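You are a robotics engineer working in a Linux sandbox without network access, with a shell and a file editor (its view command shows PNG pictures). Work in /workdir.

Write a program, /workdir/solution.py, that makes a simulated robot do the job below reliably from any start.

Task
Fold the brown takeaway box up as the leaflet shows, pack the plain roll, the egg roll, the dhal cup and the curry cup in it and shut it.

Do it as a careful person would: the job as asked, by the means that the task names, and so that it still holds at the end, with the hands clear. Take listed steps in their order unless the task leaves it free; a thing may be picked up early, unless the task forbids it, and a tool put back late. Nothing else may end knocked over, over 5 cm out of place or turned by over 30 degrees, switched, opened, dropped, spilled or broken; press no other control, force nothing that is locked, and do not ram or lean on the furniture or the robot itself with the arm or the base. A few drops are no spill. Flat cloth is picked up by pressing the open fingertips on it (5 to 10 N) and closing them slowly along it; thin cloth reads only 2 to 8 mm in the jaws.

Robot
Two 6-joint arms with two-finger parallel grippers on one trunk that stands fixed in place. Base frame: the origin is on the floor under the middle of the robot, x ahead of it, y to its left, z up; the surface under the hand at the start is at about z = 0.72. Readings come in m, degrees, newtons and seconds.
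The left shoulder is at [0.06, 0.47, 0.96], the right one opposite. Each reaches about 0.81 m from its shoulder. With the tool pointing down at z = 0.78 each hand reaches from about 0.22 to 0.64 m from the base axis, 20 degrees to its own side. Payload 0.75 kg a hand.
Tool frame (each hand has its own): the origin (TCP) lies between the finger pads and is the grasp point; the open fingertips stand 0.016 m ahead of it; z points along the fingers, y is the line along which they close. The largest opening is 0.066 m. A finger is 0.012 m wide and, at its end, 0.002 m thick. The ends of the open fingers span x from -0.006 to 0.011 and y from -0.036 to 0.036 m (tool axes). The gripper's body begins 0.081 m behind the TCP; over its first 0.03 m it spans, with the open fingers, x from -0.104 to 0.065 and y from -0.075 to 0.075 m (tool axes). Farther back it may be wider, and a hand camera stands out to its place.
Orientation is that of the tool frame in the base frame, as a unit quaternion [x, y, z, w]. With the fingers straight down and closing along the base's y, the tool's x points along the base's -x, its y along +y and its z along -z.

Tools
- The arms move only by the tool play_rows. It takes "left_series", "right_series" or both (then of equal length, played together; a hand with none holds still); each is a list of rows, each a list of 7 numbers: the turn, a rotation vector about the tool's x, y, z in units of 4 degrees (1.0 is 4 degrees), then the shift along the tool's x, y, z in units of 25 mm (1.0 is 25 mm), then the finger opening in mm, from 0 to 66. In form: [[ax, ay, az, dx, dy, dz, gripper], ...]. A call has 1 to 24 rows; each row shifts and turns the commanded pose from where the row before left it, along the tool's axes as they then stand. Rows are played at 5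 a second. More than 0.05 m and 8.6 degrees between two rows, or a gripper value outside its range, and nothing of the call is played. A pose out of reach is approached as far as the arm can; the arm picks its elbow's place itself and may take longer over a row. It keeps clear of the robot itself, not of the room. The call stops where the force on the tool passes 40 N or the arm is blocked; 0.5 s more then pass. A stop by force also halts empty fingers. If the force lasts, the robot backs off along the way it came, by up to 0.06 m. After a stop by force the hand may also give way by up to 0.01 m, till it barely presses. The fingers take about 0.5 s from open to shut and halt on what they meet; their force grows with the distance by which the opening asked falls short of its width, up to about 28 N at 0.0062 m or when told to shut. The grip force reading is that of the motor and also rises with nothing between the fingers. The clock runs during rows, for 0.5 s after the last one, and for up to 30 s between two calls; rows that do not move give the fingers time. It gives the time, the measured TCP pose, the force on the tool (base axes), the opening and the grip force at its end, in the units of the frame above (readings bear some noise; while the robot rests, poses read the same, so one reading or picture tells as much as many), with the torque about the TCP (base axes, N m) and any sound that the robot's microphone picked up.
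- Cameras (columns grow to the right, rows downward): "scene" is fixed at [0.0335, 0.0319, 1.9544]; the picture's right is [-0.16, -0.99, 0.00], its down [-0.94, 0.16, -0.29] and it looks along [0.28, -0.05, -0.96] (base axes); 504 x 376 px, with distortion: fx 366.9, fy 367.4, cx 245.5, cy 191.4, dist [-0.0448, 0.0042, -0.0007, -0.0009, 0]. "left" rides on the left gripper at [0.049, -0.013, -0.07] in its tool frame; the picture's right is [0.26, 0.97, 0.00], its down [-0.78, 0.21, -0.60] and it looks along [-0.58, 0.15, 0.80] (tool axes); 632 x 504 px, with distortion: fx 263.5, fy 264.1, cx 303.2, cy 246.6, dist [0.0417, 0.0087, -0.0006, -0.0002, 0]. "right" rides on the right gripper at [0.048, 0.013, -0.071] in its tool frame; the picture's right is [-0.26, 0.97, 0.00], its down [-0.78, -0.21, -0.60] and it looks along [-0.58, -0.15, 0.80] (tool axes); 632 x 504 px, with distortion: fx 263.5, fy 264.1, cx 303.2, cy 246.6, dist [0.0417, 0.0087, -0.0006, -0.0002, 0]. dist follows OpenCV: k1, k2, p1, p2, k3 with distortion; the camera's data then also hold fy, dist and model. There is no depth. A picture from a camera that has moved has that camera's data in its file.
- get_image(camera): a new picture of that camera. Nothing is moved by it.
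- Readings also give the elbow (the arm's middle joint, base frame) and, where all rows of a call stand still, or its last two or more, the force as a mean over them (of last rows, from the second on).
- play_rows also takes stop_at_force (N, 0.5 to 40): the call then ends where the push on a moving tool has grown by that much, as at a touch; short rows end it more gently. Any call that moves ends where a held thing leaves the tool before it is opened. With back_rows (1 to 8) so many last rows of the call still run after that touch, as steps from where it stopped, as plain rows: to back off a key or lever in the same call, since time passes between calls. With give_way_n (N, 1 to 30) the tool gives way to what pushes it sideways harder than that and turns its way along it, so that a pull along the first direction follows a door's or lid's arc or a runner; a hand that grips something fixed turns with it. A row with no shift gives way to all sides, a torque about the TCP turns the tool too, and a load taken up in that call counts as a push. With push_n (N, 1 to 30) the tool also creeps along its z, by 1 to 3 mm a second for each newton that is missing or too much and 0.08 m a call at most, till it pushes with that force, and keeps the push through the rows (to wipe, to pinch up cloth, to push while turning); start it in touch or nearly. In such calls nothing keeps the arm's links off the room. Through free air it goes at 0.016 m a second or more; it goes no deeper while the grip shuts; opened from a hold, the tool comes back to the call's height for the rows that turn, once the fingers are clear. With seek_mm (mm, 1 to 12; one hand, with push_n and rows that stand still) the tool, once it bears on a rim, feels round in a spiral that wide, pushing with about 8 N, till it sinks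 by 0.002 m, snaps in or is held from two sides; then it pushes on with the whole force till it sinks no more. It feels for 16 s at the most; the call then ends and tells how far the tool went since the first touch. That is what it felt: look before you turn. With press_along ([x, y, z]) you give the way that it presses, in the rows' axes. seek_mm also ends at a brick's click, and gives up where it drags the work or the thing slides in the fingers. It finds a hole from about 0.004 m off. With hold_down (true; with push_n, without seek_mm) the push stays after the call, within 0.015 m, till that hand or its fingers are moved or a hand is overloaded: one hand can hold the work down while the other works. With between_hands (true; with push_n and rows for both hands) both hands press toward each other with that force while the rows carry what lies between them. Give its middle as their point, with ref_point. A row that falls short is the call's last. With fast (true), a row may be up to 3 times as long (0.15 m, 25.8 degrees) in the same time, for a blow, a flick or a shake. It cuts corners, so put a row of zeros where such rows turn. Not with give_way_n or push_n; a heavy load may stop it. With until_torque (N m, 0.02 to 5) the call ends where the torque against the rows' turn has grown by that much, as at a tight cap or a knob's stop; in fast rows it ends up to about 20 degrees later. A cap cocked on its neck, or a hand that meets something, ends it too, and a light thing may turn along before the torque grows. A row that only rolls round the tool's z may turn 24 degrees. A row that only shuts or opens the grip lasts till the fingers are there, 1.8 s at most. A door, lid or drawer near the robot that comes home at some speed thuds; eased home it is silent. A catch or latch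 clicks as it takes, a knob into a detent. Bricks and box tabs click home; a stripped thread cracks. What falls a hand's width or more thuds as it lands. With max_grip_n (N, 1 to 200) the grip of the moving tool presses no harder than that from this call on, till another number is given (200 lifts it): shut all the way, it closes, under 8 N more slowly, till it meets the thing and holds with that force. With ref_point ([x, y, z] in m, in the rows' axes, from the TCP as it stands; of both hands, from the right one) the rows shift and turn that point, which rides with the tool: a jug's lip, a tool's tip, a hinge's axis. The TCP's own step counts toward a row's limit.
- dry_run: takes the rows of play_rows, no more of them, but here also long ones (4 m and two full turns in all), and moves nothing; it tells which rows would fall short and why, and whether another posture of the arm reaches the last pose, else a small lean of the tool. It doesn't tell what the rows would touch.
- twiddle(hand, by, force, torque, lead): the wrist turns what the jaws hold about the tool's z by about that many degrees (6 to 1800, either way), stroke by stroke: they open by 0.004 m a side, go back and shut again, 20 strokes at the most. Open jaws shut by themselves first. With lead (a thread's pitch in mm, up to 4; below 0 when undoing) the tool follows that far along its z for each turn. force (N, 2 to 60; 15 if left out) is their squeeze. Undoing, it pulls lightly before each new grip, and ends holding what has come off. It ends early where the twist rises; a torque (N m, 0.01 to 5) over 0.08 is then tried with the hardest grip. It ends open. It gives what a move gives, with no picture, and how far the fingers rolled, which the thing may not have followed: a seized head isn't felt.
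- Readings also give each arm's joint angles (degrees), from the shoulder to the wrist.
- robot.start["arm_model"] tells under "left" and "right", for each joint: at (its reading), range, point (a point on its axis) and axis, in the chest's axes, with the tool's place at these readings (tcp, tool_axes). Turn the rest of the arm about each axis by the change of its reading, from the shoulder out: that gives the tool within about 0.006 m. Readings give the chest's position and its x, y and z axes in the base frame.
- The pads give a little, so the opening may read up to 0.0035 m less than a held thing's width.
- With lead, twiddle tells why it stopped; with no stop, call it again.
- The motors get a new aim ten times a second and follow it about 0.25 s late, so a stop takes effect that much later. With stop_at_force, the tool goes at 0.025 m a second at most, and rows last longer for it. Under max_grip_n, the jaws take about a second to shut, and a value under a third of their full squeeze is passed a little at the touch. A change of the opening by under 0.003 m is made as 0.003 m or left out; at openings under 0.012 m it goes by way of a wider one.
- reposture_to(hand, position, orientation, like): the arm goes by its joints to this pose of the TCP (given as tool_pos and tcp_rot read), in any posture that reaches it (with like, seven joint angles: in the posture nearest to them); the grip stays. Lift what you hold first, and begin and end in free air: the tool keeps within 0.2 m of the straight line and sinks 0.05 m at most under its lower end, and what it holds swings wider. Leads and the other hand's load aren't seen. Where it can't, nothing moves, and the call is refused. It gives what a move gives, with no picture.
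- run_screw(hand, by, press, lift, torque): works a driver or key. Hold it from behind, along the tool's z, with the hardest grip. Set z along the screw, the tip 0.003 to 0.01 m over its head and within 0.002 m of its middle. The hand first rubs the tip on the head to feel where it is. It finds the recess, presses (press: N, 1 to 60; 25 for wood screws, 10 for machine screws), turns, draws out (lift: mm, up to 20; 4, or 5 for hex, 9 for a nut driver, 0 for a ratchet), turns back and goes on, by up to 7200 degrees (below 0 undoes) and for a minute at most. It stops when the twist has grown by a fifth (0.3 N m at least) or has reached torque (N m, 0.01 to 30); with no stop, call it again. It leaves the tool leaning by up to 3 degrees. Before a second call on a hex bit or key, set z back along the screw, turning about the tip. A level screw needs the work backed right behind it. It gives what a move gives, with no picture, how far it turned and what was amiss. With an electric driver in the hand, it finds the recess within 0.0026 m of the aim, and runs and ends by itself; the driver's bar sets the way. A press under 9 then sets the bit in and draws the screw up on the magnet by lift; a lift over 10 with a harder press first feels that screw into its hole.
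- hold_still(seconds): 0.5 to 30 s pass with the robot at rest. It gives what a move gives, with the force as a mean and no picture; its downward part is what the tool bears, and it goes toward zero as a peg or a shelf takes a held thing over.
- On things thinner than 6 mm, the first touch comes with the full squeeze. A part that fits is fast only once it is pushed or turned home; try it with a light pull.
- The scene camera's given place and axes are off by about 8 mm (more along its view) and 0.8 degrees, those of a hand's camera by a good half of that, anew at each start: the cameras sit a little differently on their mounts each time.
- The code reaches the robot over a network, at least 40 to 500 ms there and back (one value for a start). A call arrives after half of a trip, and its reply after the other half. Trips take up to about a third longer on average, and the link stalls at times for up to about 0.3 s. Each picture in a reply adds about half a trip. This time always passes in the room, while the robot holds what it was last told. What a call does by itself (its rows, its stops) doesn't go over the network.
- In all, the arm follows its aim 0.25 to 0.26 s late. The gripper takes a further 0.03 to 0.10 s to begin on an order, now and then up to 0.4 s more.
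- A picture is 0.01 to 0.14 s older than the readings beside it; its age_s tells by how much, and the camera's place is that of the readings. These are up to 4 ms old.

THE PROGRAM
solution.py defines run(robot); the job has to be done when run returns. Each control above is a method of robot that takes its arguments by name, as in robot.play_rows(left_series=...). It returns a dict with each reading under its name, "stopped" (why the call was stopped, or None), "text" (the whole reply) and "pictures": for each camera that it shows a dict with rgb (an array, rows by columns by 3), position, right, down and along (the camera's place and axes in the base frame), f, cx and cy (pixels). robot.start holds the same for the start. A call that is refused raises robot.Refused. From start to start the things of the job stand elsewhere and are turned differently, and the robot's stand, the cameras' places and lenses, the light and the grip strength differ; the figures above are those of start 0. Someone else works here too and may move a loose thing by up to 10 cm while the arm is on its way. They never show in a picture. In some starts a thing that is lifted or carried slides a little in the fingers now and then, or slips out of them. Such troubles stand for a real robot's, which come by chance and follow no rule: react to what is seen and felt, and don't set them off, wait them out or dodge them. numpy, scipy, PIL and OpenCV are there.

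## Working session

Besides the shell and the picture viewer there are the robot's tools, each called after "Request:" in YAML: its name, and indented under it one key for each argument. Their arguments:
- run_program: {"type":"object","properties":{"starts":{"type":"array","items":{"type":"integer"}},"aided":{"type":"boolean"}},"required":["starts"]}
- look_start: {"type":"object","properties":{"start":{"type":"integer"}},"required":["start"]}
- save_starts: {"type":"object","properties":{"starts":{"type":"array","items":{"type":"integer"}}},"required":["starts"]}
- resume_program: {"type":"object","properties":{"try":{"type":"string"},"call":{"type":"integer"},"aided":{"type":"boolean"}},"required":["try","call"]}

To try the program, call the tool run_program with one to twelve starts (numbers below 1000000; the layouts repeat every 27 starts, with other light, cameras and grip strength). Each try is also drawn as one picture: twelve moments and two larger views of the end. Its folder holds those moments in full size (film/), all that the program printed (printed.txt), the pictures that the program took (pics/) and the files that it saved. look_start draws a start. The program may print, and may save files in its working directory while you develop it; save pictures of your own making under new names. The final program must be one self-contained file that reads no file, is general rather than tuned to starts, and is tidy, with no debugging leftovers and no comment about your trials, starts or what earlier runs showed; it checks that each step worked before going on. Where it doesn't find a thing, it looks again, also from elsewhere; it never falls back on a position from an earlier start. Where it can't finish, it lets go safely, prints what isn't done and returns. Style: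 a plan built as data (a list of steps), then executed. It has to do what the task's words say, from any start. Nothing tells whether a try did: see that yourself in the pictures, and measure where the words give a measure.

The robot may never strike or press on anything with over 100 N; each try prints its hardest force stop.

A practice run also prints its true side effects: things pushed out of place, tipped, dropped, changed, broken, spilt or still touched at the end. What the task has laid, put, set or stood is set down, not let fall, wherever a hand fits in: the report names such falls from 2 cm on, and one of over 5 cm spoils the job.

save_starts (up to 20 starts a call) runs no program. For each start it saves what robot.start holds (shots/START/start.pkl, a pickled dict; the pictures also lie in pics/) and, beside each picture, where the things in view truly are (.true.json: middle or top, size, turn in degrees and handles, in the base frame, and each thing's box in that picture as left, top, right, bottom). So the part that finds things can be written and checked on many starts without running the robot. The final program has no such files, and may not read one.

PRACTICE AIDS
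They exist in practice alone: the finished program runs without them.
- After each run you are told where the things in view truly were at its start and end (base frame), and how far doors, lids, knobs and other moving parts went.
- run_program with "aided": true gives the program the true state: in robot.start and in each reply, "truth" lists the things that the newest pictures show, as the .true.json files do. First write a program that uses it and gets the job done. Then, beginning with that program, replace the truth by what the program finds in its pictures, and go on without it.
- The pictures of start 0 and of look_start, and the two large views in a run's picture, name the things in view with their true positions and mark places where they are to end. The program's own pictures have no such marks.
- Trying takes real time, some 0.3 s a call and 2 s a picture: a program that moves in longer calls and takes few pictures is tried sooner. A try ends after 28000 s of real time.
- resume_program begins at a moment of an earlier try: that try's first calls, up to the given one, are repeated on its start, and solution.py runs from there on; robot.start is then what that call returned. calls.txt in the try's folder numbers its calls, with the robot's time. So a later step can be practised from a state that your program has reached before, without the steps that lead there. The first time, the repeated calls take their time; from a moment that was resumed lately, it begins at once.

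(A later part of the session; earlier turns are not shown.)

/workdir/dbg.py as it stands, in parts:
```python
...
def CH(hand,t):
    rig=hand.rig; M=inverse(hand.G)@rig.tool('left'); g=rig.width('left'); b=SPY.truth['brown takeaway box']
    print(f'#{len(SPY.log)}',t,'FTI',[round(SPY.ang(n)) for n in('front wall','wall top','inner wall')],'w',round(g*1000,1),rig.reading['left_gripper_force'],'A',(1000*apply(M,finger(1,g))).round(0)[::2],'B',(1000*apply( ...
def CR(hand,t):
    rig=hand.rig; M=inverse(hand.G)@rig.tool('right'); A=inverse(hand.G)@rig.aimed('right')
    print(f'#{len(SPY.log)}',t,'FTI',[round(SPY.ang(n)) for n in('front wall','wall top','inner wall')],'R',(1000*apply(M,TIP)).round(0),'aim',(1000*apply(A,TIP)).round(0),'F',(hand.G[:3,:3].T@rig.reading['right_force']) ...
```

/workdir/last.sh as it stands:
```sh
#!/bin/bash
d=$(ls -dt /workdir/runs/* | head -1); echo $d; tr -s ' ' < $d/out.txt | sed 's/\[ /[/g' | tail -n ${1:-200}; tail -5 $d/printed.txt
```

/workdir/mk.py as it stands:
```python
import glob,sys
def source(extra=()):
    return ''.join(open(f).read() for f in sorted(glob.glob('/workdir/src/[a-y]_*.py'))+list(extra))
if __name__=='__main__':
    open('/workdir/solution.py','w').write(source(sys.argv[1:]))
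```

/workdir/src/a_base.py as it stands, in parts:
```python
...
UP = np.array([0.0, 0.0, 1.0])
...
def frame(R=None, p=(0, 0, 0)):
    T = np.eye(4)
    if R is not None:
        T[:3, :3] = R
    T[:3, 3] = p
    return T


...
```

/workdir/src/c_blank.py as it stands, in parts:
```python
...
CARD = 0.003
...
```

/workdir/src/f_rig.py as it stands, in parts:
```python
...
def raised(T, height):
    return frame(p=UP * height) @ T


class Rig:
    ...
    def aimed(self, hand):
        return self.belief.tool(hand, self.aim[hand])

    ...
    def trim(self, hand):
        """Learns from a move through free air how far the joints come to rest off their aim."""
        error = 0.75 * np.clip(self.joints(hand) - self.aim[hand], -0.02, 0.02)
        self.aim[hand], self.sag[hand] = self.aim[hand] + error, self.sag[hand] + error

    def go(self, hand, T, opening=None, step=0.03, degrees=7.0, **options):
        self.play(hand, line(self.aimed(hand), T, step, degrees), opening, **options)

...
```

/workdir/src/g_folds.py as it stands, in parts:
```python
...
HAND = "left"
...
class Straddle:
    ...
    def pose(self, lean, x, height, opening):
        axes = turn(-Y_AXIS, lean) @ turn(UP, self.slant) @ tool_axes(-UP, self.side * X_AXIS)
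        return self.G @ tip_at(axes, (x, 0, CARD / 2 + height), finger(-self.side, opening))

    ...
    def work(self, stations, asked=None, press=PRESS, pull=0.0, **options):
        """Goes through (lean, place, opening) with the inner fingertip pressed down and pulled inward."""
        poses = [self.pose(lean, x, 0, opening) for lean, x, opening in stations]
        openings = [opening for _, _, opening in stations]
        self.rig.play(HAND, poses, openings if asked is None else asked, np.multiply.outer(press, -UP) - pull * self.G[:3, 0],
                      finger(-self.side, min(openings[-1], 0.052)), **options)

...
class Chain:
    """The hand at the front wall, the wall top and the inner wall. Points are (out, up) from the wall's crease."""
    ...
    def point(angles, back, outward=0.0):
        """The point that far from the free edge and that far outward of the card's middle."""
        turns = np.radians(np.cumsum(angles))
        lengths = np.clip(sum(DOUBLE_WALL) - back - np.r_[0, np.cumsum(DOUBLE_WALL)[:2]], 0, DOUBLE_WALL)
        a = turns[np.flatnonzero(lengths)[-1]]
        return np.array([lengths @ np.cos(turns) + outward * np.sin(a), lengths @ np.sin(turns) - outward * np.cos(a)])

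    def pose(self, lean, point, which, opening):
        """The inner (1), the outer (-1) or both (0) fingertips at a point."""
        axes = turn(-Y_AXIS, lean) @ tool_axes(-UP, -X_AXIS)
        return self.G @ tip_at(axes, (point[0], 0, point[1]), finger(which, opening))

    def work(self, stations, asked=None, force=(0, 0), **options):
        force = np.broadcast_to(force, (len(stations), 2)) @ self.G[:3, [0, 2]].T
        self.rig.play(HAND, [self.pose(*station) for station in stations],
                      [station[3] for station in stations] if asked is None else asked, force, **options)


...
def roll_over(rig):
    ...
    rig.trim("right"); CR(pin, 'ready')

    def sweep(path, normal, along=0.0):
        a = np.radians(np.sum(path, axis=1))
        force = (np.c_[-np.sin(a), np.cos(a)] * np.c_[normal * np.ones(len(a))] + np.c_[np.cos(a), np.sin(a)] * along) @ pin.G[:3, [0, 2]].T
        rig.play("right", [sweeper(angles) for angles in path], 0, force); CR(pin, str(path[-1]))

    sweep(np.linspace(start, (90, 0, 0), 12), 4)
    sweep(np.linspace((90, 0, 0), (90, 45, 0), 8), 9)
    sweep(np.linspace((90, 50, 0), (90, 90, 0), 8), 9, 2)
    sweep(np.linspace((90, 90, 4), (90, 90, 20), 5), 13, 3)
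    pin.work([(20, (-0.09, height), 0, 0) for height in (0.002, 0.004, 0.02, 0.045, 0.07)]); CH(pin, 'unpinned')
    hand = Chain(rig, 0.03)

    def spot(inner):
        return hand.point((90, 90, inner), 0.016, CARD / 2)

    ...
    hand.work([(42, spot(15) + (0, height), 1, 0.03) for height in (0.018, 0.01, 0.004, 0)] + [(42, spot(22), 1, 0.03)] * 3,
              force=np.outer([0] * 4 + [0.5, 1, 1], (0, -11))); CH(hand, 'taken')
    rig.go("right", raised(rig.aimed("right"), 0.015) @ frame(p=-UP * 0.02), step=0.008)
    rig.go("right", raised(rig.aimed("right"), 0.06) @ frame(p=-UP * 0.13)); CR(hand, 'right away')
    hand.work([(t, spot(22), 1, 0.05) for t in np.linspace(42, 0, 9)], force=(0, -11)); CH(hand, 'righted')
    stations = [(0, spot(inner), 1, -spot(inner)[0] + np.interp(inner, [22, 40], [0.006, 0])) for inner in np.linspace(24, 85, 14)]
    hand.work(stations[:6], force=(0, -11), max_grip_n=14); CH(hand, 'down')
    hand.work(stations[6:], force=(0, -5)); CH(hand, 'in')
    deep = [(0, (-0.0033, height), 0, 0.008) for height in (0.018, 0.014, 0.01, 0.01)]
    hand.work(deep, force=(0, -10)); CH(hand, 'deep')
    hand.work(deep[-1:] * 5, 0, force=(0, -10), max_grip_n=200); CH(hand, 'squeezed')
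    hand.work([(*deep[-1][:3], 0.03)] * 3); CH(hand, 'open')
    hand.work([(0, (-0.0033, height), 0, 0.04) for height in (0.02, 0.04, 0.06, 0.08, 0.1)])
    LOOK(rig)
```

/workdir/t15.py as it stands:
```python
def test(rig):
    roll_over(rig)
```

```bash
cd /workdir && ./last.sh | cut -c1-190
```

```text
/workdir/runs/046_start17
chosen [0.024 0.7669 -0.6414]
#188 look left m 0.97 [0.4198 0.1943] -1.5 LLW=2(0) | TRUE FW=38 LBE=84 LFE=89 LS=83 RBE=84 RFE=85 RS=85 box=422,196,-1
#190 look right m 0.55 [0.4196 0.1943] -1.6 LLW=2(0) | TRUE box=422,196,-1
#192 look right m 0.91 [0.4233 0.1968] -0.8 LLW=3(0) | TRUE box=422,196,-1
#193 pinned FTI [38, 1, 1] w 0.0 25.7 A [-91. 3.] B [-91. 3.] F [-1. 33.] box=422,196,-1
#195 ready FTI [38, 1, 1] R [83. -3. 39.] aim [84. -2. 40.] F [5. 2.] box=422,195,-1
#196 [90. 0. 0.] FTI [90, 4, 3] R [4. -5. 91.] aim [5. 0. 91.] F [9. 3.] FW=90 IW=3 RFE=90 WT=4 box=422,195,-1
#197 [90. 45. 0.] FTI [91, 39, 13] R [-26. -10. 81.] aim [-23. 0. 83.] F [9. 6.] IW=13 LFE=98 RFE=102 WT=39 box=422,195,-1
#198 [90. 90. 0.] FTI [86, 69, 48] R [-39. -9. 48.] aim [-38. -0. 58.] F [1. 6.] FW=86 IW=48 LFE=89 LS=86 RFE=89 WT=69 box=422,195,-1
#199 [90. 90. 20.] FTI [87, 80, 44] R [-40. -10. 43.] aim [-38. 0. 47.] F [-0. 15.] IW=44 RS=88 WT=80 box=422,195,-1
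#200 unpinned FTI [87, 84, 40] w 0.0 26.0 A [-91. 71.] B [-91. 71.] F [1. -3.] IW=40 LS=88 WT=84 box=423,195,-1
#202 taken FTI [87, 87, 36] w 29.9 0.0 A [-45. 28.] B [-22. 47.] F [-0. 2.] IW=36 WT=87 box=423,195,-1
#204 right away FTI [50, 48, 24] R [81. -84. 217.] aim [77. -88. 219.] F [-6. -2.] FW=50 IW=24 RFE=86 WT=48 box=427,171,2
#205 righted FTI [48, 48, 24] w 49.9 0.1 A [-45. 27.] B [5. 26.] F [-5. 2.] box=427,171,2
#206 down FTI [48, 48, 24] w 31.3 0.1 A [-39. 15.] B [-8. 14.] F [-5. 2.] box=427,171,2
#207 in FTI [48, 48, 24] w 10.8 0.2 A [-17. 11.] B [-6. 10.] F [-5. 2.] box=427,171,2
#208 deep FTI [44, 52, 26] w 9.2 0.0 A [-14. 4.] B [-5. 3.] F [-7. 11.] FW=44 WT=52 box=427,171,2
#209 squeezed FTI [43, 52, 26] w 0.0 25.0 A [-8. 3.] B [-8. 3.] F [-6. 10.] box=428,173,3
#210 open FTI [43, 48, 24] w 29.9 0.1 A [-21. 6.] B [9. 6.] F [-5. 2.] WT=48 box=429,164,2
#212 look left m 0.83 [0.4299 0.1613] 1.9 LLW=3(0) | TRUE box=430,163,2
```

```bash
cd /workdir && python3 - <<'EOF'
s=open('src/g_folds.py').read()
i=s.index("    sweep(np.linspace((90, 0, 0), (90, 45, 0), 8), 9)"); j=s.index("    deep = [")
s=s[:i]+'''    sweep(np.linspace((90, 0, 0), (90, 45, 0), 8), 8)
    sweep(np.linspace((90, 50, 0), (90, 90, 6), 9), 6, 2)
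    pin.work([(20, (-0.09, height), 0, 0) for height in (0.002, 0.004, 0.02, 0.045, 0.07)]); CH(pin, 'unpinned'); CR(pin, 'holding')
    hand = Chain(rig, 0.03)

    def spot(inner):
        return hand.point((90, 90, inner), 0.027, CARD / 2)

    rig.go(HAND, hand.pose(42, spot(10) + (-0.012, 0.03), 1, 0.03), 0.03)
    hand.work([(42, spot(10) + (0, height), 1, 0.03) for height in (0.02, 0.012)])
    rig.trim(HAND)
    hand.work([(42, spot(10) + (0, height), 1, 0.03) for height in (0.006, 0.002, 0, 0, 0)],
              force=np.outer([0, 0, 0.5, 1, 1], (-1.5, -9))); CH(hand, 'taken')
    rig.go("right", raised(rig.aimed("right"), 0.015) @ frame(p=-UP * 0.02), step=0.008)
    rig.go("right", raised(rig.aimed("right"), 0.06) @ frame(p=-UP * 0.13)); CR(hand, 'right away')
    hand.work([(t, spot(10), 1, 0.042) for t in np.linspace(42, 0, 9)], force=(-1.5, -10)); CH(hand, 'righted')
    stations = [(0, spot(inner), 1, -spot(inner)[0] + np.interp(inner, [15, 35], [0.009, 0])) for inner in np.linspace(15, 85, 15)]
    hand.work(stations[:6], force=(0, -11), max_grip_n=20); CH(hand, 'down')
    hand.work(stations[6:], force=(0, -10)); CH(hand, 'in')
'''+s[j:]
s=s.replace("(0.018, 0.014, 0.01, 0.01)]","(0.024, 0.019, 0.014, 0.01, 0.01)]")
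open('src/g_folds.py','w').write(s)
EOF
python3 mk.py devrig.py r_state.py dbg.py t15.py
```

```text
(no output)
```

Request:
resume_program:
  try: "runs/043_start17"
  call: 186
  aided: true

```text
start 17: the program ran to its end; ended at 436 s after 22 calls; force stops 0; side effects: order box inner is still touched; picture: runs/047_start17/film.png
truly, at the start (base frame, m): brown takeaway box middle [0.417, 0.207, 0.721], turned -3.0 degrees; plain roll middle [0.489, -0.044, 0.733], turned -88.0 degrees; brown takeaway box inside top [0.417, 0.209, 0.723], turned -3.0 degrees; egg roll middle [0.553, -0.154, 0.733], turned -91.0 degrees; dhal cup middle [0.33, -0.102, 0.734], turned 67.0 degrees; curry cup middle [0.422, -0.109, 0.734], turned -92.0 degrees; brown takeaway box front wall middle [0.413, 0.099, 0.721], turned to -0.0 degrees (shut 90.0, open 0.0); brown takeaway box wall top middle [0.411, 0.069, 0.721], turned to -0.0 degrees (shut 90.0, open 0.0); brown takeaway box left side middle [0.294, 0.213, 0.721], turned to -0.0 degrees (shut 90.0, open 0.0); brown takeaway box left front ear middle [0.29, 0.105, 0.721], turned to -0.0 degrees (shut 90.0, open 0.0); brown takeaway box inner wall middle [0.41, 0.04, 0.721], turned to -0.0 degrees (shut 90.0, open 0.0); brown takeaway box back wall middle [0.422, 0.316, 0.721], turned to -0.0 degrees (shut 90.0, open 0.0); brown takeaway box right side middle [0.54, 0.202, 0.721], turned to 0.0 degrees (shut 90.0, open 0.0); brown takeaway box right front ear middle [0.536, 0.095, 0.721], turned to -0.0 degrees (shut 90.0, open 0.0); brown takeaway box left back ear middle [0.299, 0.32, 0.721], turned to 0.0 degrees (shut 90.0, open 0.0); brown takeaway box right back ear middle [0.545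, 0.31, 0.721], turned to 0.0 degrees (shut 90.0, open 0.0)
truly, at the end (base frame, m): brown takeaway box middle [0.422, 0.218, 0.781], turned -1.0 degrees; plain roll middle [0.489, -0.044, 0.733], turned -88.0 degrees; brown takeaway box inside top [0.422, 0.218, 0.783], turned -1.0 degrees; egg roll middle [0.553, -0.154, 0.733], turned -91.0 degrees; dhal cup middle [0.33, -0.102, 0.734], turned 67.0 degrees; curry cup middle [0.422, -0.109, 0.734], turned -92.0 degrees; brown takeaway box inner wall middle [0.421, 0.116, 0.751], turned to 65.3 degrees (shut 90.0, open 0.0); brown takeaway box wall top middle [0.421, 0.106, 0.725], turned to 51.6 degrees (shut 90.0, open 0.0); brown takeaway box front wall middle [0.421, 0.134, 0.722], turned to 45.9 degrees (shut 90.0, open 0.0); brown takeaway box right front ear middle [0.489, 0.142, 0.743], turned to 86.5 degrees (shut 90.0, open 0.0); brown takeaway box left front ear middle [0.354, 0.144, 0.742], turned to 87.9 degrees (shut 90.0, open 0.0); brown takeaway box right side middle [0.518, 0.197, 0.8], turned to 89.5 degrees (shut 90.0, open 0.0); brown takeaway box left side middle [0.325, 0.2, 0.799], turned to 88.9 degrees (shut 90.0, open 0.0); brown takeaway box right back ear middle [0.489, 0.255, 0.859], turned to 83.4 degrees (shut 90.0, open 0.0); brown takeaway box left back ear middle [0.354, 0.256, 0.858], turned to 83.7 degrees (shut 90.0, open 0.0); brown takeaway box back wall middle [0.422, 0.293, 0.858], turned to -0.9 degrees (shut 90.0, open 0.0)
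truly, parts that move: brown takeaway box front wall turns from 90 (shut) to 0 (open) degrees: -0 at the start, -0 to 91.4 on the way, 45.9 at the end; brown takeaway box wall top turns from 90 (shut) to 0 (open) degrees: -0 at the start, -0 to 73.3 on the way, 51.6 at the end; brown takeaway box left side turns from 90 (shut) to 0 (open) degrees: -0 at the start, -0 to 88.9 on the way, 88.9 at the end; brown takeaway box left front ear turns from 90 (shut) to 0 (open) degrees: -0 at the start, -0 to 102.8 on the way, 87.9 at the end; brown takeaway box inner wall turns from 90 (shut) to 0 (open) degrees: -0 at the start, -0 to 65.3 on the way, 65.3 at the end; brown takeaway box back wall turns from 90 (shut) to 0 (open) degrees: -0 at the start, -2.5 to -0 on the way, -0.9 at the end; brown takeaway box right side turns from 90 (shut) to 0 (open) degrees: 0 at the start, 0 to 89.5 on the way, 89.5 at the end; brown takeaway box right front ear turns from 90 (shut) to 0 (open) degrees: -0 at the start, -0 to 104.5 on the way, 86.5 at the end
```

```bash
cd /workdir && ./last.sh | cut -c1-190 | tail -n +6
```

```text
#193 pinned FTI [38, 1, 1] w 0.0 25.7 A [-91. 3.] B [-91. 3.] F [-0. 28.] box=422,196,-1
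#195 ready FTI [38, 1, 1] R [83. -3. 39.] aim [83. -2. 40.] F [5. 2.] box=422,196,-1
#196 [90. 0. 0.] FTI [90, 4, 3] R [3. -7. 90.] aim [5. 0. 91.] F [9. 3.] FW=90 IW=3 RFE=90 WT=4 box=422,196,-1
#197 [90. 45. 0.] FTI [91, 38, 13] R [-25. -8. 80.] aim [-23. -0. 83.] F [10. 7.] IW=13 LFE=100 RFE=104 WT=38 box=422,196,-1
#198 [90. 90. 6.] FTI [91, 62, 32] R [-43. -2. 61.] aim [-38. 0. 55.] F [4. 11.] IW=32 LFE=103 LS=85 RFE=103 WT=62 box=422,196,-1
#199 unpinned FTI [91, 61, 35] w 0.0 25.9 A [-92. 71.] B [-92. 71.] F [0. -4.] IW=35 box=422,196,-1
#199 holding FTI [91, 61, 35] R [-44. -5. 59.] aim [-38. 0. 55.] F [4. 11.] box=422,196,-1
#202 taken FTI [90, 64, 53] w 29.7 0.0 A [-35. 42.] B [-12. 61.] F [0. 4.] IW=53 LFE=93 LS=87 RFE=93 WT=64 box=422,196,-1
#204 right away FTI [88, 66, 53] R [79. -85. 224.] aim [77. -88. 227.] F [-6. -2.] FW=88 LFE=90 RFE=90 box=421,191,1
#205 righted FTI [81, 68, 43] w 41.9 0.5 A [-26. 56.] B [16. 57.] F [-4. 17.] BW=-2 FW=81 IW=43 LFE=89 RFE=89 RS=87 WT=68 box=422,189,0,t11
#206 down FTI [79, 73, 35] w 26.7 0.8 A [-15. 56.] B [11. 56.] F [-3. 26.] FW=79 IW=35 WT=73 box=422,190,0,t5
#207 in FTI [80, 70, 47] w 12.0 8.4 A [6. 55.] B [18. 56.] F [-2. 28.] IW=47 LS=89 RS=89 WT=70 box=422,188,0,t13
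 >> #208 stopped in row 5 (left hand): the arm was blocked (forearm on something outside); the commanded pose is now the measured one ['the left forearm leant on something, up to 54 N', 'har
Traceback (most recent call last):
 File "solution.py", line 1051, in run
 try: test(rig)
 ~~~~^^^^^
 File "solution.py", line 1098, in test
 roll_over(rig)
 ~~~~~~~~~^^^^^
 File "solution.py", line 982, in roll_over
 hand.work(deep, force=(0, -10)); CH(hand, 'deep')
 ~~~~~~~~~^^^^^^^^^^^^^^^^^^^^^^
 File "solution.py", line 911, in work
 self.rig.play(HAND, [self.pose(*station) for station in stations],
 ~~~~~~~~~~~~~^^^^^^^^^^^^^^^^^^^^^^^^^^^^^^^^^^^^^^^^^^^^^^^^^^^^^
 File "solution.py", line 557, in play
 self.follow(hand, path, opening, wrenches, **options)
 ~~~~~~~~~~~^^^^^^^^^^^^^^^^^^^^^^^^^^^^^^^^^^^^^^^^^^
 File "solution.py", line 584, in follow
 raise Stopped(f"the {hand} hand was stopped: {why}")
<run_path>.Stopped: the left hand was stopped: stopped in row 5 (left hand): the arm was blocked (forearm on something outside); the commanded pose is now the measured one
```

```bash
cd /workdir && python3 - <<'EOF'
s=open('src/g_folds.py').read()
i=s.index("    def spot(inner):"); j=s.index("    deep = [")
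s=s[:i]+'''    def spot(slope):
        top = np.interp(slope, [0, 90], [64, 80])
        return hand.point((90, top, 90 + slope - top), 0.026, CARD / 2)

    rig.go(HAND, hand.pose(42, spot(8) + (-0.012, 0.03), 1, 0.03), 0.03)
    hand.work([(42, spot(8) + (0, height), 1, 0.03) for height in (0.02, 0.012)])
    rig.trim(HAND)
    hand.work([(42, spot(8) + (0, height), 1, 0.03) for height in (0.006, 0.002, 0, 0, 0)],
              force=np.outer([0, 0, 0.5, 1, 1], (-1, -6))); CH(hand, 'taken')
    rig.go("right", raised(rig.aimed("right"), 0.015) @ frame(p=-UP * 0.02), step=0.008)
    rig.go("right", raised(rig.aimed("right"), 0.06) @ frame(p=-UP * 0.13)); CR(hand, 'right away')
    hand.work([(t, spot(10), 1, 0.056) for t in np.linspace(42, -4, 10)], force=(-1.5, -9)); CH(hand, 'righted')
    stations = [(np.interp(slope, [30, 60], [-4, 0]), spot(slope), 1, -spot(slope)[0] + np.interp(slope, [14, 22, 35], [0.026, 0.018, 0]))
                for slope in (14, 18, 22, 26, 30, 35, 40, 47, 54, 62, 70, 78, 85)]
    hand.work(stations[:6], force=(0, -10), max_grip_n=20); CH(hand, 'down')
    hand.work(stations[6:], force=(0, -10)); CH(hand, 'in')
'''+s[j:]
open('src/g_folds.py','w').write(s)
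EOF
python3 mk.py devrig.py r_state.py dbg.py t15.py
```

```text
(no output)
```

Request:
resume_program:
  try: "runs/043_start17"
  call: 186
  aided: true

```text
start 17: the program ran to its end; ended at 441 s after 26 calls; force stops 0; side effects: order box front is still touched; order box inner is still touched; picture: runs/048_start17/film.png
truly, at the start (base frame, m): brown takeaway box middle [0.417, 0.207, 0.721], turned -3.0 degrees; plain roll middle [0.489, -0.044, 0.733], turned -88.0 degrees; brown takeaway box inside top [0.417, 0.209, 0.723], turned -3.0 degrees; egg roll middle [0.553, -0.154, 0.733], turned -91.0 degrees; dhal cup middle [0.33, -0.102, 0.734], turned 67.0 degrees; curry cup middle [0.422, -0.109, 0.734], turned -92.0 degrees; brown takeaway box front wall middle [0.413, 0.099, 0.721], turned to -0.0 degrees (shut 90.0, open 0.0); brown takeaway box wall top middle [0.411, 0.069, 0.721], turned to -0.0 degrees (shut 90.0, open 0.0); brown takeaway box left side middle [0.294, 0.213, 0.721], turned to -0.0 degrees (shut 90.0, open 0.0); brown takeaway box left front ear middle [0.29, 0.105, 0.721], turned to -0.0 degrees (shut 90.0, open 0.0); brown takeaway box inner wall middle [0.41, 0.04, 0.721], turned to -0.0 degrees (shut 90.0, open 0.0); brown takeaway box back wall middle [0.422, 0.316, 0.721], turned to -0.0 degrees (shut 90.0, open 0.0); brown takeaway box right side middle [0.54, 0.202, 0.721], turned to 0.0 degrees (shut 90.0, open 0.0); brown takeaway box right front ear middle [0.536, 0.095, 0.721], turned to -0.0 degrees (shut 90.0, open 0.0); brown takeaway box left back ear middle [0.299, 0.32, 0.721], turned to 0.0 degrees (shut 90.0, open 0.0); brown takeaway box right back ear middle [0.545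, 0.31, 0.721], turned to 0.0 degrees (shut 90.0, open 0.0)
truly, at the end (base frame, m): brown takeaway box middle [0.423, 0.184, 0.806], turned -1.0 degrees; plain roll middle [0.489, -0.044, 0.733], turned -88.0 degrees; brown takeaway box inside top [0.423, 0.186, 0.808], turned -1.0 degrees; egg roll middle [0.553, -0.154, 0.733], turned -91.0 degrees; dhal cup middle [0.33, -0.102, 0.734], turned 67.0 degrees; curry cup middle [0.422, -0.109, 0.734], turned -92.0 degrees; brown takeaway box inner wall middle [0.422, 0.126, 0.842], turned to 52.5 degrees (shut 90.0, open 0.0); brown takeaway box front wall middle [0.422, 0.102, 0.836], turned to 87.8 degrees (shut 90.0, open 0.0); brown takeaway box wall top middle [0.422, 0.106, 0.863], turned to 88.7 degrees (shut 90.0, open 0.0); brown takeaway box right side middle [0.52, 0.184, 0.833], turned to 90.0 degrees (shut 90.0, open 0.0); brown takeaway box left side middle [0.327, 0.187, 0.832], turned to 89.9 degrees (shut 90.0, open 0.0); brown takeaway box right back ear middle [0.492, 0.266, 0.83], turned to 83.3 degrees (shut 90.0, open 0.0); brown takeaway box left back ear middle [0.357, 0.267, 0.829], turned to 83.6 degrees (shut 90.0, open 0.0); brown takeaway box back wall middle [0.425, 0.292, 0.801], turned to -1.6 degrees (shut 90.0, open 0.0); brown takeaway box lid middle [0.426, 0.395, 0.793], turned to -0.5 degrees (shut 90.0, open 0.0); brown takeaway box right lid wing middle [0.539, 0.396, 0.793], turned to 0.1 degrees (shut 90.0, open 0.0)
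truly, parts that move: brown takeaway box front wall turns from 90 (shut) to 0 (open) degrees: -0 at the start, -0 to 91.4 on the way, 87.8 at the end; brown takeaway box wall top turns from 90 (shut) to 0 (open) degrees: -0 at the start, -0 to 96.7 on the way, 88.7 at the end; brown takeaway box left side turns from 90 (shut) to 0 (open) degrees: -0 at the start, -0 to 90 on the way, 89.9 at the end; brown takeaway box left front ear turns from 90 (shut) to 0 (open) degrees: -0 at the start, -0 to 103.5 on the way, 89.5 at the end; brown takeaway box inner wall turns from 90 (shut) to 0 (open) degrees: -0 at the start, -0 to 63.7 on the way, 52.5 at the end; brown takeaway box back wall turns from 90 (shut) to 0 (open) degrees: -0 at the start, -1.6 to -0 on the way, -1.6 at the end; brown takeaway box right side turns from 90 (shut) to 0 (open) degrees: 0 at the start, 0 to 90 on the way, 90 at the end; brown takeaway box right front ear turns from 90 (shut) to 0 (open) degrees: -0 at the start, -0 to 105.3 on the way, 89.5 at the end
```

```bash
cd /workdir && ./last.sh | cut -c1-190 | tail -n +9
```

```text
#197 [90. 45. 0.] FTI [91, 38, 13] R [-25. -8. 80.] aim [-23. -0. 83.] F [10. 8.] IW=13 LFE=100 RFE=105 WT=38 box=422,196,-1
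#198 [90. 90. 6.] FTI [91, 62, 30] R [-43. -3. 61.] aim [-38. -0. 55.] F [3. 11.] IW=30 LFE=104 LS=85 RFE=104 WT=62 box=422,196,-1
#199 unpinned FTI [91, 62, 32] w 0.0 26.1 A [-91. 71.] B [-91. 71.] F [-0. -4.] IW=32 box=422,196,-1
#199 holding FTI [91, 62, 32] R [-44. -4. 60.] aim [-38. -0. 55.] F [3. 10.] box=422,196,-1
#202 taken FTI [91, 60, 43] w 29.4 0.1 A [-30. 53.] B [-8. 72.] F [1. 6.] IW=43 WT=60 box=422,196,-1
#204 right away FTI [91, 61, 42] R [79. -85. 224.] aim [77. -87. 227.] F [-5. -1.] LS=87 box=422,196,-1
#205 righted FTI [90, 67, 43] w 56.6 0.4 A [-39. 46.] B [17. 41.] F [-6. 5.] LFE=94 RFE=93 RS=87 WT=67 box=421,196,-1
#206 down FTI [88, 88, 49] w 26.2 4.3 A [-25. 37.] B [1. 35.] F [7. 1.] FW=88 IW=49 LFE=90 LS=89 RFE=90 RS=89 WT=88 box=419,200,-2
#207 in FTI [89, 97, 63] w 16.1 18.4 A [-14. 34.] B [2. 34.] F [-9. 17.] IW=63 WT=97 box=421,198,-1
#208 deep FTI [89, 97, 63] w 16.6 19.9 A [-7. 34.] B [9. 34.] F [-9. 34.] box=427,191,0
#209 squeezed FTI [89, 96, 64] w 16.3 32.3 A [-7. 33.] B [9. 33.] F [-11. 33.] box=427,191,0
#210 open FTI [89, 96, 59] w 31.1 0.8 A [-18. 10.] B [14. 10.] F [2. 2.] IW=59 box=427,187,-1
#212 look left m 0.28 [0.4212 0.1827] -0.2 LLW=3(0) | TRUE BW=-2 IW=52 WT=89 box=423,184,-1,t2
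```

```bash
cd /workdir; ls; wc -l src/*.py
```

```text
an1.pkl
an1.py
an2.py
an3.py
an4.py
an5.py
bot0.py
bot1.py
dbg.py
dev.py
devrig.py
fitfinger.py
flap0.py
last.sh
lib0.py
mk.py
montage.py
mounts.pkl
ov.py
pics
pics.py
r_state.py
res.py
runs
shots
solution.py
src
start0
t1.py
t10.py
t11.py
t12.py
t13.py
t14.py
t15.py
t2.py
t3.py
t4.py
t5.py
t6.py
t7.py
t8.py
t9.py
trk0.py
v
  120 src/a_base.py
   66 src/b_kin.py
   55 src/c_blank.py
   96 src/d_track.py
  136 src/e_world.py
  187 src/f_rig.py
  328 src/g_folds.py
  988 total
```

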